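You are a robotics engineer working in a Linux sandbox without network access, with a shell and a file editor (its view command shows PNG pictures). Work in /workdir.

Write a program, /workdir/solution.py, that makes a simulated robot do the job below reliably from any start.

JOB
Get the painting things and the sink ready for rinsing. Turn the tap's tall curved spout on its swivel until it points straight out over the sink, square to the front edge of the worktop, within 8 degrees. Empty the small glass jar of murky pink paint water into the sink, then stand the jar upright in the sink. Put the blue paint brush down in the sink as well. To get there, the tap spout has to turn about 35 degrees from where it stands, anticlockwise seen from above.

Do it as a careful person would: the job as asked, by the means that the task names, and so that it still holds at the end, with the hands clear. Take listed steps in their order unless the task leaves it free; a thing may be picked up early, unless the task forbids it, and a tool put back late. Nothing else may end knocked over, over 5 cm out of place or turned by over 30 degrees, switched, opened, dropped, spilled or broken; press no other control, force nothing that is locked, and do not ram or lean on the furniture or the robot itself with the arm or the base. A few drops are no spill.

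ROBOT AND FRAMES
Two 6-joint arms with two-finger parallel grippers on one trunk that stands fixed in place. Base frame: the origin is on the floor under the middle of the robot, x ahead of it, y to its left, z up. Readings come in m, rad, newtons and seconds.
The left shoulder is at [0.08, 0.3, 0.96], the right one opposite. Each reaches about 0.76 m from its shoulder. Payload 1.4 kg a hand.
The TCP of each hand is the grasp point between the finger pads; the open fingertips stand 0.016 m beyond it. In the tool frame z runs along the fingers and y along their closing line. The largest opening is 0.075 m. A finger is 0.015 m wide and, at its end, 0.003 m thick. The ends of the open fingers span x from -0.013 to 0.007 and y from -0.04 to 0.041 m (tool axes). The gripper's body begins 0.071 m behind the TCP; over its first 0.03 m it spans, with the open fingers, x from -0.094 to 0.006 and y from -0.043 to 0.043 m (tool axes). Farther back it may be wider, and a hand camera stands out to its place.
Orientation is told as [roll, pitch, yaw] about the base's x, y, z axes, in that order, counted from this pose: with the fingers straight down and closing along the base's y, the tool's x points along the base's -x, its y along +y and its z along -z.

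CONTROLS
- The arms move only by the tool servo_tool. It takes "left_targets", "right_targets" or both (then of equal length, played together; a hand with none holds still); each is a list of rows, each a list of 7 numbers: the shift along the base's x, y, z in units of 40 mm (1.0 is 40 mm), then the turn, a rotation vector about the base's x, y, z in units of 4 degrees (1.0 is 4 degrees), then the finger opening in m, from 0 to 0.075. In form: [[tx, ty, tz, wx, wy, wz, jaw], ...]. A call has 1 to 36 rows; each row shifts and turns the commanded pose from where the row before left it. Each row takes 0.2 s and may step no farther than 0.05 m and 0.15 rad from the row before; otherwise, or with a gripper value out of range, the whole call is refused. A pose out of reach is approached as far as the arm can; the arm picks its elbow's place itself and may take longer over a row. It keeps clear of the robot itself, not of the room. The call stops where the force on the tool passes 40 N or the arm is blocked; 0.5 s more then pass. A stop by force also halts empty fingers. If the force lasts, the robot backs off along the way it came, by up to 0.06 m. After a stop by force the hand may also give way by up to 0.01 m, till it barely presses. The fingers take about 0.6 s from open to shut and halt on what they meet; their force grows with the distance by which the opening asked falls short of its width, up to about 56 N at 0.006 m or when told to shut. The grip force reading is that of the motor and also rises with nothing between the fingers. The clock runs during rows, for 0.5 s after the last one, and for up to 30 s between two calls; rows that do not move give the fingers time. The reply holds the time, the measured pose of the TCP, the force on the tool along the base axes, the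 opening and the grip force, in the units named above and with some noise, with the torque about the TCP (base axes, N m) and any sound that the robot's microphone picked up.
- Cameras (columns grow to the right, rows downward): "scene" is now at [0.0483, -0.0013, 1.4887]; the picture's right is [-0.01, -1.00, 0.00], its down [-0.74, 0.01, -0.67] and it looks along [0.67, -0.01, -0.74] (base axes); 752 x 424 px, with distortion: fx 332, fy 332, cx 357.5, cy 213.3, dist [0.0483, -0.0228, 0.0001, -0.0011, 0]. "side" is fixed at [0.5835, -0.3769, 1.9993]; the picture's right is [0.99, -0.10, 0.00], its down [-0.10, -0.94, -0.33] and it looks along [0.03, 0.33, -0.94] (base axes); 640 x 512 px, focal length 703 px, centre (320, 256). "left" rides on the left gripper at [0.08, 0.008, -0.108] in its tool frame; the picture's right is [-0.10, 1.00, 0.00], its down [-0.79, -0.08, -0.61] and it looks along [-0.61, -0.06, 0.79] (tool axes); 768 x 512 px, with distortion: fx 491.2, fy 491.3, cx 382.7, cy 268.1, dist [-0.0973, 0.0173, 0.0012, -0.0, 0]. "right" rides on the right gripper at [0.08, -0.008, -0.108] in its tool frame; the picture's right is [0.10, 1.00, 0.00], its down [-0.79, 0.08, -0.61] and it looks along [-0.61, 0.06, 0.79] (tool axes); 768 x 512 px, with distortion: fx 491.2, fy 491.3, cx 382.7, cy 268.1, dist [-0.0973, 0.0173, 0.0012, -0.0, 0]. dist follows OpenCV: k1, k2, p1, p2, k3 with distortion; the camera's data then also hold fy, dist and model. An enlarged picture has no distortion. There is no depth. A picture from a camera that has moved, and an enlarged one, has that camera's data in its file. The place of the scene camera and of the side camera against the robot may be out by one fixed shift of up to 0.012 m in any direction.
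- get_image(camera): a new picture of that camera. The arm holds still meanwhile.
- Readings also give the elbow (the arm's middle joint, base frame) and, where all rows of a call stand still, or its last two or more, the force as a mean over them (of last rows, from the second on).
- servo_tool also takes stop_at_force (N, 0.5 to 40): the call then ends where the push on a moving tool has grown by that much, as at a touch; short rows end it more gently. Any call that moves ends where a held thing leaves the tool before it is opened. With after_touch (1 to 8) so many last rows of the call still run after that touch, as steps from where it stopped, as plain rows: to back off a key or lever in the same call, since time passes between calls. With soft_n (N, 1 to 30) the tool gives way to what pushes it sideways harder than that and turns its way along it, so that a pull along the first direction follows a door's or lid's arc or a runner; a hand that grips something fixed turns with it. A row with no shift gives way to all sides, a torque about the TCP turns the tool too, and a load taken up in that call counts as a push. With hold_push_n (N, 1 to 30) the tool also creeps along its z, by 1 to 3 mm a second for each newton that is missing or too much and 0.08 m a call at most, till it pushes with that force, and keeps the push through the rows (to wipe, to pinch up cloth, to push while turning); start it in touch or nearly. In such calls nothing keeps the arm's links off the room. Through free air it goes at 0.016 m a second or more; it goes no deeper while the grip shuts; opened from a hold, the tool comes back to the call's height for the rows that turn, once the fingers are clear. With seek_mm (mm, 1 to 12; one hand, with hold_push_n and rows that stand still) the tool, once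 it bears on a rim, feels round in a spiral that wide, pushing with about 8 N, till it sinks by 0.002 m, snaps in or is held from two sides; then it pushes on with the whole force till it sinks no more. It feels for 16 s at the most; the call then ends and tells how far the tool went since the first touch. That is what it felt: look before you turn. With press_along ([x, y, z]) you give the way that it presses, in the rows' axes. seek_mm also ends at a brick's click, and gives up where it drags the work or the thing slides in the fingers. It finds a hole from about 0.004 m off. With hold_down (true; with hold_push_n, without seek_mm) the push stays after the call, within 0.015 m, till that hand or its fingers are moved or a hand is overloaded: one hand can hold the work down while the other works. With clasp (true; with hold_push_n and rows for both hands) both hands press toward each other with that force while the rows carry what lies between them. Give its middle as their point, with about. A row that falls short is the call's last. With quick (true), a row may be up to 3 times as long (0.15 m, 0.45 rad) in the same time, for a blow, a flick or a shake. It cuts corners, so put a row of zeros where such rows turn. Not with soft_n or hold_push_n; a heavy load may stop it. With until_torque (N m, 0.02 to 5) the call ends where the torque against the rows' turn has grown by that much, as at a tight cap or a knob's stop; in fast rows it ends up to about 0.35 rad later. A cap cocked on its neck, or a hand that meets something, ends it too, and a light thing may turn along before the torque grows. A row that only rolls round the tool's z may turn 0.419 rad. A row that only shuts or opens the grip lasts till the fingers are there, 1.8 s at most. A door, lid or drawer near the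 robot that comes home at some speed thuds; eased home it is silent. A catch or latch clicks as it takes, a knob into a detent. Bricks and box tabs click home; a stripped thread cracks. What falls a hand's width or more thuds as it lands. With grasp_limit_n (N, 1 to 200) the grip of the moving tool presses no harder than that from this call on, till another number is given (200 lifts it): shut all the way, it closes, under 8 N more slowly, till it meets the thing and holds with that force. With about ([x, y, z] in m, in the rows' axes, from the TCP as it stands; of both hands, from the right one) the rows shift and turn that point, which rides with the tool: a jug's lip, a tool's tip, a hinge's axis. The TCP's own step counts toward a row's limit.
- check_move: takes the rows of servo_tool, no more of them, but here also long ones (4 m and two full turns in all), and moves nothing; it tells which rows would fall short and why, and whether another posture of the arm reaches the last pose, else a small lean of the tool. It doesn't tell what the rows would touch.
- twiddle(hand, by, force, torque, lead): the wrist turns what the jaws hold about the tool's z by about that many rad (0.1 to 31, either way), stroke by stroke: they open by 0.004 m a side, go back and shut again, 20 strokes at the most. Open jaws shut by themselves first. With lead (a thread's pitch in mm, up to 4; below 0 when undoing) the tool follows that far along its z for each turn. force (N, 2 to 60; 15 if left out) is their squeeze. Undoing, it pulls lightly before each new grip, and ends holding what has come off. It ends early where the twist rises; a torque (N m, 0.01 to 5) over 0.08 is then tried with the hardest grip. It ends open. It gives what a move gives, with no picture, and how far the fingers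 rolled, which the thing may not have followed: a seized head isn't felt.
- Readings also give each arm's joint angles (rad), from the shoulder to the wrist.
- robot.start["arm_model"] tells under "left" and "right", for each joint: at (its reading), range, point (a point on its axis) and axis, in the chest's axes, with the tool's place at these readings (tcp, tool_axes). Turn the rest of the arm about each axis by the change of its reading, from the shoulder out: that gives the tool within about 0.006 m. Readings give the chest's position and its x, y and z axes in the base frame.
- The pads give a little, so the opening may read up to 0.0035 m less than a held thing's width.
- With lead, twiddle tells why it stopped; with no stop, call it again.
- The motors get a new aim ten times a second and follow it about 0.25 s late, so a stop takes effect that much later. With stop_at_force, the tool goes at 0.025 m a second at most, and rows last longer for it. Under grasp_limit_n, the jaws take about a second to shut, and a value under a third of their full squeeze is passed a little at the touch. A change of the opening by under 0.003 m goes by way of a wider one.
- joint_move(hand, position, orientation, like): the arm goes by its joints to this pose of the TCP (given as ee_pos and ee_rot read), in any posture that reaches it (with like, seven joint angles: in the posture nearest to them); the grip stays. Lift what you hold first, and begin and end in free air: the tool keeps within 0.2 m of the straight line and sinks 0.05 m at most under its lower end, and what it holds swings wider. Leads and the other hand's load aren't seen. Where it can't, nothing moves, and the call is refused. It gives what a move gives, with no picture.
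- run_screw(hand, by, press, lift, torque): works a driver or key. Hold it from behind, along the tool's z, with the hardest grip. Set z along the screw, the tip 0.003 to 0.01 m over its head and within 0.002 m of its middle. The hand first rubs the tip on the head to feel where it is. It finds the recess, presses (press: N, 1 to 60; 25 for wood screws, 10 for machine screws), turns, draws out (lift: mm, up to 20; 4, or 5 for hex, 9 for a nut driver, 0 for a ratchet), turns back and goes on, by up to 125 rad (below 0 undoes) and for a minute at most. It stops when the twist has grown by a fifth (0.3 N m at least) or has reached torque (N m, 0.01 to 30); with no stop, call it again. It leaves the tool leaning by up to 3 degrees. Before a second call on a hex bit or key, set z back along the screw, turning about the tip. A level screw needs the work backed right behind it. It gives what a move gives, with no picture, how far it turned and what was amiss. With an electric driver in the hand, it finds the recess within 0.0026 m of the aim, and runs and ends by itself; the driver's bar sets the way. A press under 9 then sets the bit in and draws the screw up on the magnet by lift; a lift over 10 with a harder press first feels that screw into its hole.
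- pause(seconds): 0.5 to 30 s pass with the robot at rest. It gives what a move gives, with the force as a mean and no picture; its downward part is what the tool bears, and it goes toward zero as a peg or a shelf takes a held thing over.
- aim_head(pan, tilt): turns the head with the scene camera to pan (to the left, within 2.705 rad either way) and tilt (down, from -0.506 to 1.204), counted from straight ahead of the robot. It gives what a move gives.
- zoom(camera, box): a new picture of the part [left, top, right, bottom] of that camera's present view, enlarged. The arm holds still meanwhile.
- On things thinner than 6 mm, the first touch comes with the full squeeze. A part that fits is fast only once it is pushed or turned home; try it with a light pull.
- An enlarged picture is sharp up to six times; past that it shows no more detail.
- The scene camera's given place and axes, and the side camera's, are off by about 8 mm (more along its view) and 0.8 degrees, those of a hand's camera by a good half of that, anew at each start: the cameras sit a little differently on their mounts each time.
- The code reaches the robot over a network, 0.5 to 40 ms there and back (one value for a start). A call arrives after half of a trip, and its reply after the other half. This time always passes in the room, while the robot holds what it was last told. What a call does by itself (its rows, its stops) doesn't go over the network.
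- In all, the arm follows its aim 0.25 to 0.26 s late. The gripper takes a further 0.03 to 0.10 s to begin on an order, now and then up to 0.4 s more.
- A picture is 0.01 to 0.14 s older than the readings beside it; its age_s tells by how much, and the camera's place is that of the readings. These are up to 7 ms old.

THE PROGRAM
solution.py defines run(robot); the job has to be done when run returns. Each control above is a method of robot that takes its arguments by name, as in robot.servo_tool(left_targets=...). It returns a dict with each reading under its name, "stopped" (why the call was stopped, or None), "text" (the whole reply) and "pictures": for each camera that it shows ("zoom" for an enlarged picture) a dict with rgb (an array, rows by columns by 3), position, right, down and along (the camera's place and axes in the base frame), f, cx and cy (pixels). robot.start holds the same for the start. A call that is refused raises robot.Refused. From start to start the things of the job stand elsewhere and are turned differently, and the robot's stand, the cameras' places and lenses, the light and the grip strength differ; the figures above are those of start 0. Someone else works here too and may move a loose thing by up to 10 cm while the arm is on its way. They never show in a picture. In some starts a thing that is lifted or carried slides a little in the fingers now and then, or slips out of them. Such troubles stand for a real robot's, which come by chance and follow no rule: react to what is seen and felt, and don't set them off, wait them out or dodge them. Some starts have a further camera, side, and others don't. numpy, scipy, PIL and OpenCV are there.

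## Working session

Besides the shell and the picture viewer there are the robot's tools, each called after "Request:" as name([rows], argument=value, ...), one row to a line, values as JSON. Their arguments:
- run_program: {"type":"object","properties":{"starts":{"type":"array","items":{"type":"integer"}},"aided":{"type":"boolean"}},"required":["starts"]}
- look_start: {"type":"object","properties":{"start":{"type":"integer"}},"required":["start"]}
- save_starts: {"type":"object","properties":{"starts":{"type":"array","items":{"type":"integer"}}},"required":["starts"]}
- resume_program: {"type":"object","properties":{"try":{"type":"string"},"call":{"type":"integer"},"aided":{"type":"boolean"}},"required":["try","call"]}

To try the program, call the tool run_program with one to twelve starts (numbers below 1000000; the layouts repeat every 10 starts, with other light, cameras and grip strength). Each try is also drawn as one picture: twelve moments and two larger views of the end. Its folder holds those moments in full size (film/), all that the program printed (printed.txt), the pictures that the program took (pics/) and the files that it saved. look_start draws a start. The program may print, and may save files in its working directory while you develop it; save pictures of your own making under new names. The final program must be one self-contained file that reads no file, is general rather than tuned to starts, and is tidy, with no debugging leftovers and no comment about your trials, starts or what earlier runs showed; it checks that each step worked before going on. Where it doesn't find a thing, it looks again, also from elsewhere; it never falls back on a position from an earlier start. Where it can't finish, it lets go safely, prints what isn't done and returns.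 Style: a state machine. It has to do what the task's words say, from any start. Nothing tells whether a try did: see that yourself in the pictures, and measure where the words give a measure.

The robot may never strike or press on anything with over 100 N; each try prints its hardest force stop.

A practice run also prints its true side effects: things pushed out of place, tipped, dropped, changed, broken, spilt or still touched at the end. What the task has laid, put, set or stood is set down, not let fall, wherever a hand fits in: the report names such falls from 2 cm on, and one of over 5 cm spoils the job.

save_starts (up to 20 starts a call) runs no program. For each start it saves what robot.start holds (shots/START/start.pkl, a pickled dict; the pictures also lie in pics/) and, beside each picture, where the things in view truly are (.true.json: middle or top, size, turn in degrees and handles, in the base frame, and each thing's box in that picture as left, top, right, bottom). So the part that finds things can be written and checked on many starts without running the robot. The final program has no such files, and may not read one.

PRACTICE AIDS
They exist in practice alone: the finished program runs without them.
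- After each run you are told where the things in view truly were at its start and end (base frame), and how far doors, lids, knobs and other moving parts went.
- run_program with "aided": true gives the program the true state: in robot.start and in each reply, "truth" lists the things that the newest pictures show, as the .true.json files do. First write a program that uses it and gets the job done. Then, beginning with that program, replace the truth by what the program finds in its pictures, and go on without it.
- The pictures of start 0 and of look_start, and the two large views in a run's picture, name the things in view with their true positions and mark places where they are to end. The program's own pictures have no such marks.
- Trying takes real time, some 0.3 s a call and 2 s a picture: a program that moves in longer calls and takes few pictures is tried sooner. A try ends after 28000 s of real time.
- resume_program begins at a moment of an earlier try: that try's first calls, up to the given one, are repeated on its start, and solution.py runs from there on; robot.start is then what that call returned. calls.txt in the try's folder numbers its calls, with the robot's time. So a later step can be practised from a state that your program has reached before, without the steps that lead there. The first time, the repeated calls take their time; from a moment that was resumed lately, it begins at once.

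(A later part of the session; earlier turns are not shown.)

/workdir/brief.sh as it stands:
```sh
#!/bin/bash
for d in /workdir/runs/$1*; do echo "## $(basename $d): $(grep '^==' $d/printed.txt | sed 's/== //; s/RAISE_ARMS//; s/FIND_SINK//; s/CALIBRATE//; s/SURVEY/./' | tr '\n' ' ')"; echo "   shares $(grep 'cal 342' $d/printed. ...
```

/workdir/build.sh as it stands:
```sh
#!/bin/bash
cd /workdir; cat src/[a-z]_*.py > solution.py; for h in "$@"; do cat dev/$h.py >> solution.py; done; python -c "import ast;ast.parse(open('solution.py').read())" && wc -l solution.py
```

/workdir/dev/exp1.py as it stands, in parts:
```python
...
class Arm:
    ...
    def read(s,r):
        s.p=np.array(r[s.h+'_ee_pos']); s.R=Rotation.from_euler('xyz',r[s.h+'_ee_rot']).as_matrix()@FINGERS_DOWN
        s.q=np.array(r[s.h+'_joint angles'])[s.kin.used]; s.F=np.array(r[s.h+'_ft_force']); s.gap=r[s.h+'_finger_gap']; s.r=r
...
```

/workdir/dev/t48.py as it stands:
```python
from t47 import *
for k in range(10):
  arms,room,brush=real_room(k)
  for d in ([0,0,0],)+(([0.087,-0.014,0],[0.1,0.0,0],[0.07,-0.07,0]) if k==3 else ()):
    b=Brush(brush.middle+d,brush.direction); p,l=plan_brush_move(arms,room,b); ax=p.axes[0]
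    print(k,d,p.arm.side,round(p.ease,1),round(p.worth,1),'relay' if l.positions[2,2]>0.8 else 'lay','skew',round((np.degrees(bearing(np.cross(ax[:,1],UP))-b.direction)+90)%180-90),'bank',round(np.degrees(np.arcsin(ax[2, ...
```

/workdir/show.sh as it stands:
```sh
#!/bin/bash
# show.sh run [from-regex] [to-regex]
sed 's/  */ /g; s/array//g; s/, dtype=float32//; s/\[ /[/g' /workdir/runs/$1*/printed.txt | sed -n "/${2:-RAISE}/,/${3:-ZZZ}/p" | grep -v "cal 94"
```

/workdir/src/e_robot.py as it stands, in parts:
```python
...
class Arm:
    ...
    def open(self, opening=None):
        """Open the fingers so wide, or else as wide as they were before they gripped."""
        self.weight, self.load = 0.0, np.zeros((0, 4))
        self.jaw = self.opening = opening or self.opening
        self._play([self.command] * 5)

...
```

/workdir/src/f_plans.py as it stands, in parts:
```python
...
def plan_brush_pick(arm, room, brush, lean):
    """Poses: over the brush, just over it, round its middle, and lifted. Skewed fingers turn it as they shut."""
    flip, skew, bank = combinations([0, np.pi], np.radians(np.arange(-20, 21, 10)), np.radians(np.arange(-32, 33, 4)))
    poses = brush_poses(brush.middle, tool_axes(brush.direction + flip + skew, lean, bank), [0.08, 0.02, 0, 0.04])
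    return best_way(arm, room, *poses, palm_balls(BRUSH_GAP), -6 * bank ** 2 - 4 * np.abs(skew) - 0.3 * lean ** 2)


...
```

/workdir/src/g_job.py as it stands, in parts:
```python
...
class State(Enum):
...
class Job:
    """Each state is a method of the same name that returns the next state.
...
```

```bash
cd /workdir && ls runs | tail -4 && bash brief.sh 018 'choose|fitb' | cut -c1-700; bash show.sh 018_start69 STAND_JAR SURVEY | cut -c1-170;  bash show.sh 018_start69 LAY_BRUSH | cut -c1-170; grep -n "let_go\|out of reach" src/*.py
```

```text
017_start70
017_start71
018_start63
018_start69
## 018_start63:   .  .  . TURN_SPOUT . PICK_JAR EMPTY_JAR STAND_JAR . PICK_BRUSH LAY_BRUSH . 
   shares 0.97 0.95 0.74 0.81 0.69 0.83 0.90 0.88 0.77 0.88 0.88 
 choose reach the spout right 3.28 -0.11 lean 100 bank 0; choose take the jar right 1.51 -7.82 lean 27 bank 15; choose stand the jar in the sink right 3.08 -2.75 lean 38 bank 15; choose take the brush right 1.28 -2.42 lean 47 bank -24; #90 fitb [-5. 3.3 0. ]; #96 fitb [2.5 -1.6 -0. ];
## 018_start69:   .  .  . TURN_SPOUT . PICK_JAR EMPTY_JAR STAND_JAR . PICK_BRUSH LAY_BRUSH . 
   shares 0.91 0.93 0.93 0.93 0.78 0.87 0.96 0.73 0.93 0.67 0.73 
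 choose reach the spout right 3.14 -0.07 lean 90 bank 0; choose take the jar right 1.21 -7.69 lean 27 bank 15; choose stand the jar in the sink right 3.76 -2.09 lean 31 bank 15; choose take the brush right 3.25 -0.18 lean 24 bank 0; #95 fitb [0. 0. 0.]; #101 fitb [0. 0. 0.];
== STAND_JAR
 choose stand the jar in the sink right 3.76 -2.09 lean 31 bank 15
 #77 t217 r at [7.8 -93. 903.2] miss [1.4 2.6 4.4] qlag [-3 7 0 1 1 -9] -+---- F [3 0 0] gap 7.7 56.1 
 #78 t221 r at [9.5 -93.4 828.8] miss [3.1 2.2 10. ] qlag [-3 17 1 0 1 -10] -++--- F [-1 -1 0] gap 7.7 56.0 
 #79 t223 r at [10.2 -93.4 827.6] miss [3.8 2.1 8.8] qlag [-4 13 3 2 -2 -10] -++++- F [1 1 1] gap 7.7 56.3 
 #80 t224 r at [10.1 -94.5 827.1] miss [3.7 1.1 8.3] qlag [-6 24 0 10 -2 -7] -+++-- F [-2 2 3] gap 7.7 55.5 
 #81 t226 r at [10.2 -94.9 826.7] miss [3.8 0.7 7.9] qlag [-6 32 3 15 1 -5] -+-+-- F [-3 1 3] gap 7.7 55.5 
 #82 t227 r at [10.8 -95.1 826.4] miss [4.4 0.5 7.7] qlag [-8 27 14 14 0 -4] -+++++ F [-2 1 4] gap 7.7 56.4 
 #83 t229 r at [11.6 -95.8 826.3] miss [5.1 -0.2 7.6] qlag [-8 28 16 24 0 -3] -+++++ F [-2 2 3] gap 7.7 56.7 
 #84 t231 r at [12.8 -94.6 827.8] miss [1.2 1.2 1.4] qlag [-2 2 -2 6 -2 2] +---++ F [-1 0 0] gap 7.7 55.7 
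 #85 t232 r at [12.8 -94.5 827.8] miss [1.2 1.2 1.4] qlag [-3 2 -2 6 -2 1] +---++ F [1 0 1] gap 35.9 0.1 
 #86 t236 r at [-5.8 -105.3 866.8] miss [-1.9 2.6 -11.9] qlag [-6 -16 -11 9 -8 -8] ---+-- F [1 0 -2] gap 35.9 0.1 
== SURVEY
== LAY_BRUSH
 #104 t275 r at [5.7 81.3 834.1] miss [-0.2 0.6 6.3] qlag [0 7 9 -14 2 0] ++--++ F [-2 -1 1] gap 6.8 56.0 
 #105 t279 r at [8. 82. 766.] miss [2.1 1.2 8.2] qlag [0 9 12 -14 3 0] +++-++ F [0 0 2] gap 6.8 55.7 
 #106 t281 r at [8. 81.9 765.9] miss [2.1 1.1 8.1] qlag [0 9 11 -13 3 0] +++-++ F [0 -1 2] gap 6.8 56.3 
 #107 t282 r at [10.3 82.4 765.7] miss [4.4 1.6 7.8] qlag [0 19 10 -3 6 2] +++-++ F [-5 -1 3] gap 6.8 56.1 
 #108 t284 r at [10.5 82.3 765.3] miss [4.6 1.6 7.4] qlag [-1 25 15 1 4 -1] ++++++ F [-1 0 4] gap 6.8 55.6 
 #109 t285 r at [10.2 81.9 764.8] miss [4.3 1.1 6.9] qlag [0 31 12 11 5 -3] +++++- F [-6 -2 4] gap 6.8 55.8 
 #110 t287 r at [10.4 82.5 765.1] miss [4.4 1.8 7.3] qlag [-2 31 12 19 4 -5] ++-++- F [1 0 4] gap 6.8 56.1 
 #111 t288 r at [11.6 82.7 766.5] miss [1.2 0.2 1.4] qlag [0 -1 8 -4 2 1] +----+ F [0 0 -1] gap 6.8 56.0 
 #112 t290 r at [12.5 83. 767.5] miss [2.1 0.5 2.3] qlag [0 0 8 -1 -1 0] +----+ F [-4 -1 0] gap 17.9 0.1 
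 #113 t294 r at [3.6 80.4 811.5] miss [-2.3 -0.4 -6.3] qlag [-1 -9 -2 0 -4 -1] +--+-+ F [-4 -1 -1] gap 17.9 0.1 
== SURVEY
 #114 t301 r at [-442.2 -179.8 1095.3] miss [3. 0. 2.5] qlag [-10 -2 7 5 3 1] --++++ F [1 -1 1] gap 17.9 0.1 
 #115 t302 r at [-443.7 -180.6 1095.1] miss [1.5 -0.8 2.3] qlag [-1 -3 7 3 2 -1] --++++ F [1 0 2] gap 75.0 0.0 
 #117 spout 0.0
 #118 rim (([-7.8, -127. , 835. ]), ([-0.2, 0.1, 0. ]), ([87.9]))
 #118 brush (([22.8, 89.2, 740. ]), -120)
 
src/e_robot.py:154:            if "out of reach" in reply["text"]:
src/e_robot.py:206:    def let_go(self, opening=None):
src/g_job.py:158:        arm.let_go()
src/g_job.py:254:        arm.let_go(opening)
```

```bash
cd /workdir && cat > dev/exp_fault.py <<'E'

_once = [True]; _empty = Job.empty_jar
def _faulty(self):
    if _once:
        _once.pop()
        return State.STAND_JAR
    return _empty(self)
Job.empty_jar = _faulty
E
bash build.sh hooks exp_fault exp_skew
```

```text
1470 solution.py
```

Request:
run_program(starts=[0,3,4,5,6], aided=true)

```text
start 0: the program ran to its end; ended at 382 s after 148 calls; force stops 0; side effects: none; picture: runs/019_start0/film.png
truly, at the start (base frame, m): tap spout middle [0.848, -0.155, 1.182], turned to -35.0 degrees (shut 0.0, open 60.0); rinse jar middle [0.409, -0.11, 0.958], turned 170.0 degrees; sink bowl middle [0.679, -0.2, 0.752], turned -90.0 degrees; sink bowl inside top [0.677, -0.2, 0.74], turned -90.0 degrees; blue wash brush middle [0.404, 0.121, 0.914], turned -69.0 degrees; mug middle [0.6, 0.391, 0.957], turned -60.0 degrees; cupboard door middle [0.411, 0.528, 0.515], turned to 0.0 degrees (shut 0.0, open 94.0)
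truly, at the end (base frame, m): tap spout middle [0.834, -0.199, 1.182], turned to -1.0 degrees (shut 0.0, open 60.0); rinse jar middle [0.614, -0.344, 0.788], turned 70.0 degrees; sink bowl middle [0.679, -0.2, 0.752], turned -90.0 degrees; sink bowl inside top [0.677, -0.2, 0.74], turned -90.0 degrees; blue wash brush middle [0.668, -0.116, 0.744], turned -107.0 degrees
truly, parts that move: tap spout turns from 0 (shut) to 60 (open) degrees: -35 at the start, -35 to -1 on the way, -1 at the end; cupboard door turns from 0 (shut) to 94 (open) degrees: 0 at the start, 0 to 0 on the way, 0 at the end; tap lever turns from 0 (shut) to 40 (open) degrees: 0 at the start, 0 to 0 on the way, 0 at the end; left sink cupboard door turns from 0 (shut) to 94 (open) degrees: 0 at the start, 0 to 0 on the way, 0 at the end

start 3: the program ran to its end; ended at 468 s after 201 calls; force stops 0; side effects: none; picture: runs/019_start3/film.png
truly, at the start (base frame, m): tap spout middle [0.848, -0.255, 1.182], turned to -35.0 degrees (shut 0.0, open 60.0); rinse jar middle [0.41, -0.103, 0.958], turned 41.0 degrees; sink bowl middle [0.679, -0.3, 0.752], turned -90.0 degrees; sink bowl inside top [0.677, -0.3, 0.74], turned -90.0 degrees; blue wash brush middle [0.551, 0.075, 0.914], turned 57.0 degrees; mug middle [0.6, 0.404, 0.957], turned -60.0 degrees; cupboard door middle [0.411, 0.428, 0.515], turned to 0.0 degrees (shut 0.0, open 94.0)
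truly, at the end (base frame, m): tap spout middle [0.834, -0.299, 1.182], turned to -1.0 degrees (shut 0.0, open 60.0); rinse jar middle [0.611, -0.435, 0.788], turned -15.0 degrees; sink bowl middle [0.679, -0.3, 0.752], turned -90.0 degrees; sink bowl inside top [0.677, -0.3, 0.74], turned -90.0 degrees; blue wash brush middle [0.679, 0.093, 0.914], turned 127.0 degrees
truly, parts that move: tap spout turns from 0 (shut) to 60 (open) degrees: -35 at the start, -35 to -1 on the way, -1 at the end; cupboard door turns from 0 (shut) to 94 (open) degrees: 0 at the start, 0 to 0 on the way, 0 at the end; tap lever turns from 0 (shut) to 40 (open) degrees: 0 at the start, 0 to 0 on the way, 0 at the end; right sink cupboard door turns from 0 (shut) to 94 (open) degrees: 0 at the start, 0 to 0 on the way, 0 at the end

start 4: the program ran to its end; ended at 531 s after 240 calls; force stops 1, the hardest at 40 N; side effects: none; picture: runs/019_start4/film.png
truly, at the start (base frame, m): tap spout middle [0.848, 0.045, 1.182], turned to -35.0 degrees (shut 0.0, open 60.0); rinse jar middle [0.401, 0.133, 0.958], turned 176.0 degrees; sink bowl middle [0.679, 0.0, 0.752], turned -90.0 degrees; sink bowl inside top [0.677, 0.0, 0.74], turned -90.0 degrees; blue wash brush middle [0.526, 0.372, 0.914], turned 18.0 degrees
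truly, at the end (base frame, m): tap spout middle [0.834, 0.002, 1.182], turned to -1.4 degrees (shut 0.0, open 60.0); rinse jar middle [0.588, 0.029, 0.788], turned 127.0 degrees; sink bowl middle [0.679, 0.0, 0.752], turned -90.0 degrees; sink bowl inside top [0.677, 0.0, 0.74], turned -90.0 degrees; blue wash brush middle [0.566, 0.297, 0.914], turned 8.0 degrees
truly, parts that move: tap spout turns from 0 (shut) to 60 (open) degrees: -35 at the start, -35 to -1.3 on the way, -1.4 at the end; tap lever turns from 0 (shut) to 40 (open) degrees: 0 at the start, 0 to 0 on the way, 0 at the end

start 5: the program ran to its end; ended at 620 s after 273 calls; force stops 1, the hardest at 40 N; side effects: none; picture: runs/019_start5/film.png
truly, at the start (base frame, m): tap spout middle [0.848, -0.055, 1.182], turned to -35.0 degrees (shut 0.0, open 60.0); rinse jar middle [0.406, -0.089, 0.958], turned 104.0 degrees; sink bowl middle [0.679, -0.1, 0.752], turned -90.0 degrees; sink bowl inside top [0.677, -0.1, 0.74], turned -90.0 degrees; blue wash brush middle [0.436, 0.225, 0.914], turned 179.0 degrees; mug middle [0.6, 0.519, 0.957], turned -60.0 degrees
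truly, at the end (base frame, m): tap spout middle [0.834, -0.097, 1.182], turned to -2.1 degrees (shut 0.0, open 60.0); rinse jar middle [0.59, -0.247, 0.788], turned 64.0 degrees; sink bowl middle [0.679, -0.1, 0.752], turned -90.0 degrees; sink bowl inside top [0.677, -0.1, 0.74], turned -90.0 degrees; blue wash brush middle [0.512, 0.198, 0.915], turned 176.0 degrees; mug middle [0.6, 0.519, 0.957], turned -60.0 degrees
truly, parts that move: tap spout turns from 0 (shut) to 60 (open) degrees: -35 at the start, -35 to -2.1 on the way, -2.1 at the end; tap lever turns from 0 (shut) to 40 (open) degrees: 0 at the start, 0 to 0 on the way, 0 at the end; right sink cupboard door turns from 0 (shut) to 94 (open) degrees: 0 at the start, 0 to 0 on the way, 0 at the end

start 6: the program ran to its end; ended at 547 s after 234 calls; force stops 1, the hardest at 40 N; side effects: none; picture: runs/019_start6/film.png
truly, at the start (base frame, m): tap spout middle [0.798, -0.205, 1.182], turned to -35.0 degrees (shut 0.0, open 60.0); rinse jar middle [0.35, -0.218, 0.958], turned 95.0 degrees; sink bowl middle [0.629, -0.25, 0.752], turned -90.0 degrees; sink bowl inside top [0.627, -0.25, 0.74], turned -90.0 degrees; blue wash brush middle [0.371, 0.052, 0.914], turned 108.0 degrees; mug middle [0.55, 0.369, 0.957], turned -60.0 degrees; tap lever middle [0.862, -0.31, 0.982], turned to 0.0 degrees (shut 0.0, open 40.0); water jug middle [0.65, 0.519, 1.015], turned -90.0 degrees; plug middle [0.856, -0.06, 0.926], turned -90.0 degrees
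truly, at the end (base frame, m): tap spout middle [0.784, -0.249, 1.182], turned to -0.6 degrees (shut 0.0, open 60.0); rinse jar middle [0.678, -0.387, 0.788], turned 51.0 degrees; sink bowl middle [0.629, -0.25, 0.752], turned -90.0 degrees; sink bowl inside top [0.627, -0.25, 0.74], turned -90.0 degrees; blue wash brush middle [0.459, 0.071, 0.914], turned -14.0 degrees; mug middle [0.55, 0.369, 0.957], turned -60.0 degrees
truly, parts that move: tap spout turns from 0 (shut) to 60 (open) degrees: -35 at the start, -35 to -0.6 on the way, -0.6 at the end; tap lever turns from 0 (shut) to 40 (open) degrees: 0 at the start, 0 to 0 on the way, 0 at the end
```

```bash
cd /workdir && bash build.sh; bash brief.sh 019 'choose take|fitb|water' | cut -c1-900
```

```text
1404 solution.py
## 019_start0:   .  .  . TURN_SPOUT . PICK_JAR STAND_JAR . PICK_JAR EMPTY_JAR STAND_JAR . PICK_BRUSH RECOVER . PICK_BRUSH LAY_BRUSH . 
   shares 0.96 0.96 0.92 0.83 0.78 0.87 0.91 0.94 0.89 0.79 
PICK_BRUSH: the fingers missed the brush
 choose take the jar right 1.56 -7.73 lean 27 bank 15; #63 water True; choose take the jar right 1.72 -7.64 lean 37 bank 15; #85 water True; #94 water False; choose take the brush right 2.2 -0.04 lean 39 bank -32; #110 fitb [-0.9 -0.4 -0. ]; #116 fitb [0. 0. 0.]; choose take the brush right 1.96 -0.1 lean 39 bank -32; #129 fitb [-3.8 -1.2 -0. ]; #135 fitb [1. 0.3 0. ];
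## 019_start3:   .  .  . TURN_SPOUT . PICK_JAR STAND_JAR . PICK_JAR EMPTY_JAR STAND_JAR . PICK_BRUSH RECOVER . PICK_BRUSH RECOVER . PICK_BRUSH RECOVER . PICK_BRUSH RECOVER . PICK_BRUSH RECOVER . PICK_BRUSH RECOVER . PICK_BRUSH RECOVER . GIVE_UP 
   shares 0.97 0.96 0.90 0.94 0.91 0.86 0.82 0.96 0.91 0.79 
PICK_BRUSH: the fingers missed the brush
PICK_BRUSH: the fingers missed the brush
PICK_BRUSH: the fingers missed the brush
PICK_BRUSH: the fingers missed the brush
PICK_BRUSH: the fingers missed the brush
PICK_BRUSH: no hand can take the brush
PICK_BRUSH: no hand can take the brush
Not seen to be done: put the brush in the sink
 choose take the jar right 1.39 -7.79 lean 27 bank 15; #64 water True; choose take the jar right 1.74 -7.24 lean 32 bank 15; #85 water True; #94 water False; choose take the brush right 1.76 -0.17 lean 45 bank -32; #109 fitb [-3.4 2.2 0. ]; #115 fitb [0.8 -0.5 -0. ]; choose take the brush left 2.02 -0.19 lean 43 bank 28; #127 fitb [-1. 0.2 0. ]; #133 fitb [-2. 0.4 0. ]; choose take the brush left 2.02 -0.19 lean 43 bank 28; #145 fitb [-2. 0.3 0. ]; #151 fitb [-1. 0.2 0. ]; choose take the brush left 2.02 -0.2 lean 43 bank 28; #163 fitb [-2. -0.1 0. ]; #169 fitb [-1. -0. 0.]; choose take the brush left 1.2 -0.75 lean 49 bank 28; #181 fitb [-1. -0.3 0. ]; #187 fitb [-1. -0.3 0. ];
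## 019_start4:   .  .  . TURN_SPOUT . PICK_JAR STAND_JAR . PICK_JAR EMPTY_JAR STAND_JAR . PICK_BRUSH RECOVER . PICK_BRUSH RECOVER . PICK_BRUSH RECOVER . PICK_BRUSH RECOVER . PICK_BRUSH RECOVER . PICK_BRUSH RECOVER . PICK_BRUSH RECOVER . GIVE_UP 
   shares 0.96 0.96 0.85 0.64 0.69 0.83 0.86 0.88 0.72 0.72 0.98 0.71 
PICK_BRUSH: the fingers missed the brush
PICK_BRUSH: the fingers missed the brush
PICK_BRUSH: the fingers missed the brush
PICK_BRUSH: the fingers missed the brush
PICK_BRUSH: the fingers missed the brush
PICK_BRUSH: stopped in row 1 (left hand): the force on the tool passed its limit at 40 N (the readings are from after the stop); the commanded pose is
PICK_BRUSH: the fingers missed the brush
Not seen to be done: put the brush in the sink
#144 t360 l {'left hand out of reach, approached as far as the arm can': "row 1 (row 1: the arm can't take that pose from this posture; short by 0.0 m
#198 t456 l {'left hand out of reach, approached as far as the arm can': "row 1 (row 1: the arm can't take that pose from this posture; short by 0.0 m
#215 t486 l {'stops so far': '1, the hardest at 40 N'}
#216 t488 l {'stops so far': '1, the hardest at 40 N'}
#217 t491 l {'stops so far': '1, the hardest at 40 N'}
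#218 t496 l {'stops so far': '1, the hardest at 40 N'}
#219 t498 l {'stops so far': '1, the hardest at 40 N'}
#223 t501 l {'stops so far': '1, the hardest at 40 N'}
#224 t506 l {'stops so far': '1, the hardest at 40 N'}
#225 t508 l {'stops so far': '1, the hardest at 40 N'}
#227 t511 l {'stops so far': '1, the hardest at 40 N'}
#228 t512 l {'stops so far': '1, the hardest at 40 N'}
#229 t514 l {'stops so far': '1, the hardest at 40 N'}
#230 t515 l {'stops so far': '1, the hardest at 40 N'}
#231 t517 l {'stops so far': '1, the hardest at 40 N'}
#233 t519 l {'stops so far': '1, the hardest at 40 N'}
#234 t520 l {'stops so far': '1, the hardest at 40 N'}
#235 t523 l {'stops so far': '1, the hardest at 40 N'}
#236 t529 l {'stops so far': '1, the hardest at 40 N'}
#237 t530 l {'stops so far': '1, the hardest at 40 N'}
 choose take the jar left 1.65 -8.07 lean 27 bank 15; #73 water True; choose take the jar left 1.6 -8.07 lean 37 bank 15; #102 water False; choose take the brush left 1.18 -0.93 lean 43 bank -28; #118 fitb [-0.3 0.9 0. ]; #124 fitb [-0.3 0.9 0. ]; choose take the brush left 1.18 -0.93 lean 43 bank -28; #136 fitb [-0.3 1. 0. ]; #142 fitb [-0. 0. 0.]; choose take the brush left 1.18 -0.93 lean 43 bank -28; #154 fitb [-0.5 0.9 0. ]; #160 fitb [-0.5 0.9 0. ]; choose take the brush left 1.18 -0.93 lean 43 bank -28; #172 fitb [-0.5 0.9 0. ]; #178 fitb [-0. 0. 0.]; choose take the brush left 1.18 -0.93 lean 43 bank -28; #190 fitb [-0.3 1. 0. ]; #196 fitb [-0. 0. 0.]; choose take the brush left 1.18 -0.93 lean 43 bank -28; #208 fitb [-0.2 1. 0. ]; #214 fitb [-0. 0. 0.]; choose take the brush left 1.18 -0.93 lean 43 bank -28; #226 fitb [0. -1. -0.]; #232 fitb [0. -1. -0.];
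## 019_start5:   .  .  . TURN_SPOUT . TURN_SPOUT . PICK_JAR RECOVER . PICK_JAR STAND_JAR . PICK_JAR EMPTY_JAR STAND_JAR . PICK_BRUSH RECOVER . PICK_BRUSH RECOVER . PICK_BRUSH RECOVER . PICK_BRUSH RECOVER . PICK_BRUSH RECOVER . PICK_BRUSH RECOVER . PICK_BRUSH RECOVER . GIVE_UP 
   shares 0.95 0.97 0.83 0.83 0.90 0.95 0.86 0.89 0.80 0.84 
PICK_JAR: stopped in row 8 (right hand): the held thing left the tool; the commanded pose is now the measured one
PICK_BRUSH: the fingers missed the brush
PICK_BRUSH: the fingers missed the brush
PICK_BRUSH: stopped in row 1 (left hand): the force on the tool passed its limit at 40 N (the readings are from after the stop); the commanded pose is
PICK_BRUSH: the fingers missed the brush
PICK_BRUSH: the fingers missed the brush
PICK_BRUSH: the fingers missed the brush
PICK_BRUSH: the fingers missed the brush
Not seen to be done: put the brush in the sink
#194 t474 l {'stops so far': '1, the hardest at 40 N'}
#195 t476 l {'stops so far': '1, the hardest at 40 N'}
#196 t479 l {'stops so far': '1, the hardest at 40 N'}
#197 t484 l {'stops so far': '1, the hardest at 40 N'}
#198 t486 l {'stops so far': '1, the hardest at 40 N'}
#202 t489 l {'stops so far': '1, the hardest at 40 N'}
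#203 t494 l {'stops so far': '1, the hardest at 40 N'}
#204 t496 l {'stops so far': '1, the hardest at 40 N'}
#206 t499 l {'stops so far': '1, the hardest at 40 N'}
#207 t500 l {'stops so far': '1, the hardest at 40 N'}
#208 t502 l {'stops so far': '1, the hardest at 40 N'}
#209 t503 l {'stops so far': '1, the hardest at 40 N'}
#210 t505 l {'stops so far': '1, the hardest at 40 N'}
#212 t507 l {'stops so far': '1, the hardest at 40 N'}
#213 t508 l {'stops so far': '1, the hardest at 40 N'}
#214 t512 l {'stops so far': '1, the hardest at 40 N'}
#215 t518 l {'stops so far': '1, the hardest at 40 N'}
#216 t519 l {'stops so far': '1, the hardest at 40 N'}
#220 t522 l {'stops so far': '1, the hardest at 40 N'}
#221 t528 l {'stops so far': '1, the hardest at 40 N'}
#222 t530 l {'stops so far': '1, the hardest at 40 N'}
#224 t532 l {'stops so far': '1, the hardest at 40 N'}
#225 t534 l {'stops so far': '1, the hardest at 40 N'}
#226 t535 l {'stops so far': '1, the hardest at 40 N'}
#227 t537 l {'stops so far': '1, the hardest at 40 N'}
#228 t538 l {'stops so far': '1, the hardest at 40 N'}
#230 t540 l {'stops so far': '1, the hardest at 40 N'}
#231 t542 l {'stops so far': '1, the hardest at 40 N'}
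#232 t545 l {'stops so far': '1, the hardest at 40 N'}
#233 t551 l {'stops so far': '1, the hardest at 40 N'}
#234 t553 l {'stops so far': '1, the hardest at 40 N'}
#238 t555 l {'stops so far': '1, the hardest at 40 N'}
#239 t561 l {'stops so far': '1, the hardest at 40 N'}
#240 t563 l {'stops so far': '1, the hardest at 40 N'}
#242 t566 l {'stops so far': '1, the hardest at 40 N'}
#243 t567 l {'stops so far': '1, the hardest at 40 N'}
#244 t569 l {'stops so far': '1, the hardest at 40 N'}
#245 t570 l {'stops so far': '1, the hardest at 40 N'}
#246 t572 l {'stops so far': '1, the hardest at 40 N'}
#248 t574 l {'stops so far': '1, the hardest at 40 N'}
#249 t575 l {'stops so far': '1, the hardest at 40 N'}
#250 t578 l {'stops so far': '1, the hardest at 40 N'}
#251 t584 l {'stops so far': '1, the hardest at 40 N'}
#252 t586 l {'stops so far': '1, the hardest at 40 N'}
#256 t589 l {'stops so far': '1, the hardest at 40 N'}
#257 t595 l {'stops so far': '1, the hardest at 40 N'}
#258 t597 l {'stops so far': '1, the hardest at 40 N'}
#260 t599 l {'stops so far': '1, the hardest at 40 N'}
#261 t601 l {'stops so far': '1, the hardest at 40 N'}
#262 t602 l {'stops so far': '1, the hardest at 40 N'}
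#263 t604 l {'stops so far': '1, the hardest at 40 N'}
#264 t605 l {'stops so far': '1, the hardest at 40 N'}
#266 t607 l {'stops so far': '1, the hardest at 40 N'}
#267 t609 l {'stops so far': '1, the hardest at 40 N'}
#268 t612 l {'stops so far': '1, the hardest at 40 N'}
#269 t618 l {'stops so far': '1, the hardest at 40 N'}
#270 t620 l {'stops so far': '1, the hardest at 40 N'}
 choose take the jar right 1.52 -7.84 lean 27 bank 15; #84 water True; choose take the jar right 1.46 -7.91 lean 27 bank 15; #105 water True; choose take the jar right 1.76 -7.68 lean 37 bank 15; #128 water True; #136 water False; choose take the brush left 2.02 -0.32 lean 43 bank 28; #151 fitb [-0.1 -8. 0. ]; #157 fitb [-0. -2. 0.]; choose take the brush left 2.02 -0.32 lean 43 bank -28; #169 fitb [-0.2 -6. 0. ]; #175 fitb [-0. -0. 0.]; choose take the brush left 2.02 -0.32 lean 43 bank -28; #187 fitb [-0.5 -1.9 0. ]; #193 fitb [-0.3 -1. 0. ]; choose take the brush left 2.02 -0.32 lean 43 bank -28; #205 fitb [0.7 -4.9 0. ]; #211 fitb [0.1 -1. 0. ]; choose take the brush left 2.02 -0.32 lean 43 bank 28; #223 fitb [-0. -2. 0.]; #229 fitb [0.1 3. -0. ]; choose take the brush left 2.02 -0.32 lean 43 bank -28; #241 fitb [0.6 -5. 0. ]; #247 fitb [0.1 -1. 0. ]; choose take the brush left 1.96 
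## 019_start6:   .  .  . TURN_SPOUT . PICK_JAR STAND_JAR . PICK_JAR EMPTY_JAR STAND_JAR . PICK_BRUSH RECOVER . PICK_BRUSH RECOVER . PICK_BRUSH RECOVER . PICK_BRUSH RECOVER . PICK_BRUSH RECOVER . PICK_BRUSH RECOVER . PICK_BRUSH RECOVER . GIVE_UP 
   shares 0.92 0.93 0.92 0.89 0.76 0.89 0.91 0.89 0.97 0.95 
PICK_BRUSH: the brush is not where it was
PICK_BRUSH: stopped in row 1 (right hand): the force on the tool passed its limit at 40 N (the readings are from after the stop); the commanded pose i
PICK_BRUSH: the fingers missed the brush
PICK_BRUSH: the fingers missed the brush
PICK_BRUSH: the fingers missed the brush
PICK_BRUSH: the fingers missed the brush
PICK_BRUSH: the fingers missed the brush
Not seen to be done: put the brush in the sink
#137 t356 r {'stops so far': '1, the hardest at 40 N'}
#138 t358 r {'stops so far': '1, the hardest at 40 N'}
#139 t360 r {'stops so far': '1, the hardest at 40 N'}
#140 t368 r {'stops so far': '1, the hardest at 40 N'}
#141 t370 r {'stops so far': '1, the hardest at 40 N'}
#145 t372 r {'stops so far': '1, the hardest at 40 N'}
#146 t379 r {'stops so far': '1, the hardest at 40 N'}
#147 t382 r {'stops so far': '1, the hardest at 40 N'}
#149 t384 r {'stops so far': '1, the hardest at 40 N'}
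#150 t385 r {'stops so far': '1, the hardest at 40 N'}
#151 t387 r {'stops so far': '1, the hardest at 40 N'}
#152 t388 r {'stops so far': '1, the hardest at 40 N'}
#153 t390 r {'stops so far': '1, the hardest at 40 N'}
#155 t392 r {'stops so far': '1, the hardest at 40 N'}
#156 t394 r {'stops so far': '1, the hardest at 40 N'}
#157 t396 r {'stops so far': '1, the hardest at 40 N'}
#158 t404 r {'stops so far': '1, the hardest at 40 N'}
#159 t405 r {'stops so far': '1, the hardest at 40 N'}
#163 t408 r {'stops so far': '1, the hardest at 40 N'}
#164 t415 r {'stops so far': '1, the hardest at 40 N'}
#165 t418 r {'stops so far': '1, the hardest at 40 N'}
#167 t420 r {'stops so far': '1, the hardest at 40 N'}
#168 t422 r {'stops so far': '1, the hardest at 40 N'}
#169 t423 r {'stops so far': '1, the hardest at 40 N'}
#170 t424 r {'stops so far': '1, the hardest at 40 N'}
#171 t426 r {'stops so far': '1, the hardest at 40 N'}
#173 t428 r {'stops so far': '1, the hardest at 40 N'}
#174 t430 r {'stops so far': '1, the hardest at 40 N'}
#175 t432 r {'stops so far': '1, the hardest at 40 N'}
#176 t440 r {'stops so far': '1, the hardest at 40 N'}
#177 t442 r {'stops so far': '1, the hardest at 40 N'}
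#181 t444 r {'stops so far': '1, the hardest at 40 N'}
#182 t451 r {'stops so far': '1, the hardest at 40 N'}
#183 t453 r {'stops so far': '1, the hardest at 40 N'}
#185 t456 r {'stops so far': '1, the hardest at 40 N'}
#186 t457 r {'stops so far': '1, the hardest at 40 N'}
#187 t459 r {'stops so far': '1, the hardest at 40 N'}
#188 t460 r {'stops so far': '1, the hardest at 40 N'}
#189 t462 r {'stops so far': '1, the hardest at 40 N'}
#191 t464 r {'stops so far': '1, the hardest at 40 N'}
#192 t466 r {'stops so far': '1, the hardest at 40 N'}
#193 t468 r {'stops so far': '1, the hardest at 40 N'}
#194 t475 r {'stops so far': '1, the hardest at 40 N'}
#195 t477 r {'stops so far': '1, the hardest at 40 N'}
#199 t479 r {'stops so far': '1, the hardest at 40 N'}
#200 t486 r {'stops so far': '1, the hardest at 40 N'}
#201 t488 r {'stops so far': '1, the hardest at 40 N'}
#203 t491 r {'stops so far': '1, the hardest at 40 N'}
#204 t492 r {'stops so far': '1, the hardest at 40 N'}
#205 t494 r {'stops so far': '1, the hardest at 40 N'}
#206 t495 r {'stops so far': '1, the hardest at 40 N'}
#207 t497 r {'stops so far': '1, the hardest at 40 N'}
#209 t499 r {'stops so far': '1, the hardest at 40 N'}
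#210 t501 r {'stops so far': '1, the hardest at 40 N'}
#211 t504 r {'stops so far': '1, the hardest at 40 N'}
#212 t510 r {'stops so far': '1, the hardest at 40 N'}
#213 t512 r {'stops so far': '1, the hardest at 40 N'}
#217 t515 r {'stops so far': '1, the hardest at 40 N'}
#218 t522 r {'stops so far': '1, the hardest at 40 N'}
#219 t524 r {'stops so far': '1, the hardest at 40 N'}
#221 t526 r {'stops so far': '1, the hardest at 40 N'}
#222 t528 r {'stops so far': '1, the hardest at 40 N'}
#223 t529 r {'stops so far': '1, the hardest at 40 N'}
#224 t531 r {'stops so far': '1, the hardest at 40 N'}
#225 t532 r {'stops so far': '1, the hardest at 40 N'}
#227 t534 r {'stops so far': '1, the hardest at 40 N'}
#228 t536 r {'stops so far': '1, the hardest at 40 N'}
#229 t539 r {'stops so far': '1, the hardest at 40 N'}
#230 t545 r {'stops so far': '1, the hardest at 40 N'}
#231 t547 r {'stops so far': '1, the hardest at 40 N'}
 choose take the jar right 1.39 -7.66 lean 27 bank 15; #65 water True; choose take the jar right 1.66 -7.61 lean 37 bank 15; #89 water True; #98 water False; choose take the brush right 2.02 0.08 lean 43 bank -28; #113 fitb [2.8 0.9 -0. ]; #119 fitb None; choose take the brush right 2.02 0.08 lean 43 bank -28; #130 fitb [2.8 0.9 -0. ]; #136 fitb [-0.9 -0.3 0. ]; choose take the brush right 2.02 0.08 lean 43 bank -28; #148 fitb [2. -0.3 -0. ]; #154 fitb [2. -0.3 -0. ]; choose take the brush right 2.02 0.08 lean 43 bank -28; #166 fitb [-3.9 3.1 0. ]; #172 fitb [0.8 -0.6 -0. ]; choose take the brush right 2.02 0.08 lean 43 bank 28; #184 fitb [0.1 1. 0. ]; #190 fitb [0. 0. 0.]; choose take the brush right 2.02 0.08 lean 43 bank 28; #202 fitb [0. 0. 0.]; #208 fitb [0. 0. 0.]; choose take the brush right 2.02 0.08 lean 43 bank 28; #220 fitb [0.3 2. 0. ]; #226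 fitb [-0.1 -1. -0. ];
```

```bash
cd /workdir && sed -i "s/grep -o \"#\[0-9\]\* \.\*{\.\*}\" \$d\/printed.txt |/grep -o \"#[0-9]* .*{.*}\" \$d\/printed.txt | grep -v 'stops so far' |/" brief.sh && cat brief.sh | cut -c380-520; bash show.sh 019_start6 '#129' '#139' | cut -c1-120; bash show.sh 019_start4 '#123' '#127' | cut -c1-120
python - <<'E'
p='src/f_plans.py'; s=open(p).read()
s=s.replace("np.radians(np.arange(-20, 21, 10)), np.radians(np.arange(-32, 33, 4)))","np.radians(np.arange(-35, 36, 7)), np.radians(np.arange(-20, 21, 4)))")
s=s.replace("-6 * bank ** 2 - 4 * np.abs(skew) - 0.3 * lean ** 2","-8 * bank ** 2 - 2 * np.abs(skew) - 0.3 * lean ** 2")
open(p,'w').write(s)
E
cd dev; OMP_NUM_THREADS=1 python t47.py | head -7; OMP_NUM_THREADS=1 python t48.py
```

```text
far' | sed 's/ at .*{/ {/' | cut -c1-150; if [ -n "$2" ]; then grep -E "$2" $d/printed.txt | sed 's/  */ /g; s/array//g; s/, dtype=float32//;
 #129 t347 r at [-259.6 294.1 952.1] miss [1.6 -1. 4.6] qlag [4 8 3 -4 0 -1] +++--- F [1 0 3] gap 28.3 0.1 
 #130 fitb [2.8 0.9 -0. ]
 #131 t349 r at [-257. 295.8 937.4] miss [1.3 -0.3 9.9] qlag [2 17 12 -17 -1 -2] -++--- F [-1 0 3] gap 28.3 0.0 
 #132 t351 r at [-257.3 296.5 937. ] miss [1. 0.4 9.5] qlag [2 29 20 -26 -2 -1] +++--- F [-2 -1 9] gap 28.3 0.1 
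 #133 t352 r at [-257.4 296.4 936.5] miss [0.9 0.4 9. ] qlag [1 43 21 -27 -6 0] +++--- F [-4 -6 9] gap 28.3 0.0 
 #134 t354 r at [-258. 296.7 936.6] miss [0.3 0.6 9.1] qlag [0 43 24 -29 -10 -1] +++--- F [-4 -4 11] gap 28.3 0.0 
 #135 t355 r at [-257.7 296.5 936.5] miss [0.6 0.4 9. ] qlag [0 43 28 -31 -11 0] -++--- F [-4 -4 9] gap 28.3 0.1 
 #136 fitb [-0.9 -0.3 0. ]
 #137 t356 r at [-255.3 299.6 934.4] miss [3. 3.5 6.9] qlag [0 30 31 -13 -11 1] -++--- F [0 1 0] gap 13.4 0.1 stopped in
PICK_BRUSH: stopped in row 1 (right hand): the force on the tool passed its limit at 40 N (the readings are from after t
== RECOVER
 #138 t358 r at [-251.8 300.2 938.2] miss [3.5 0.6 3.8] qlag [0 1 3 8 -14 3] -++--- F [1 1 0] gap 28.3 0.2 {'stops so fa
 #139 t360 r at [-303.4 291.2 1016.9] miss [-1.5 -1.9 -7.5] qlag [0 -10 -3 -12 0 0] +--+++ F [0 1 -3] gap 28.3 0.0 {'sto
 #123 t324 l at [-157.3 379.6 932.9] miss [1.1 0.2 5.4] qlag [4 35 6 7 13 -4] ++-++- F [-2 0 5] gap 28.0 0.1 
 #124 fitb [-0.3 0.9 0. ]
 #125 t326 l at [-153.9 380.1 932. ] miss [4.5 0.7 4.5] qlag [3 21 22 6 15 -10] ++-++- F [0 0 4] gap 0.3 45.8 
PICK_BRUSH: the fingers missed the brush
== RECOVER
 #126 t328 l at [-154.9 374.9 932.9] miss [3.5 -4.5 5.4] qlag [2 24 13 10 43 -10] ++-++- F [-2 1 4] gap 27.9 0.0 
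 #127 t331 l at [-163.3 423.6 1022.4] miss [-1.2 -0.9 2.9] qlag [-1 15 -12 6 -5 -6] -+-+-- F [-5 -4 -2] gap 28.3 0.1 
  lll   |   RRR   |         |   l..   |   LLL   |   lll   |   lRR   |         |         |        
 llllR  |  lRRR   |  RRRRR  |  llll.  |  LLLLL  |  lllll  |  lRRRR  |  LLLLL  |         |        
llllRRR | lRRRR   | RRRRRRR | llllRRR | LLLLLLL | llllllR | lRRRRRR | LLLLLLL | RRRRRRR | RRRRRRR
lllRRRR | RRRRR   | RRRRRRR | lllRRRR | LLLLLLL | llllllR | RRRRRRR | LLLLLLL | RRRRRRR | RRRRRRR
llRRRRR | RRRRRRR | RRRRRRR | llRRRRR | LLLLLLL | lllllRR | RRRRRRR |         | RRRRRRR | RRRRRRR
        |  RRRRR  |         |  lRRRR  |  LLLLL  |         |         |         |         |        
        |   RRR   |         |   RRR   |   LLL   |         |         |         |         |        
0 [0, 0, 0] right 2.1 -1.2 lay skew -7 bank -12 tilt 36
1 [0, 0, 0] right 2.7 -0.3 lay skew 0 bank 0 tilt 34
2 [0, 0, 0] right 1.8 -0.7 lay skew 0 bank 8 tilt 14
3 [0, 0, 0] right 1.3 -2.1 lay skew 0 bank -20 tilt 46Traceback (most recent call last):
  File "/workdir/dev/t48.py", line 5, in <module>
    b=Brush(brush.middle+d,brush.direction); p,l=plan_brush_move(arms,room,b); ax=p.axes[0]
                                                 ~~~~~~~~~~~~~~~^^^^^^^^^^^^^
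  File "/workdir/build.py", line 1118, in plan_brush_move
  File "/workdir/build.py", line 951, in choose
lib.Setback: no hand can take the brush
```

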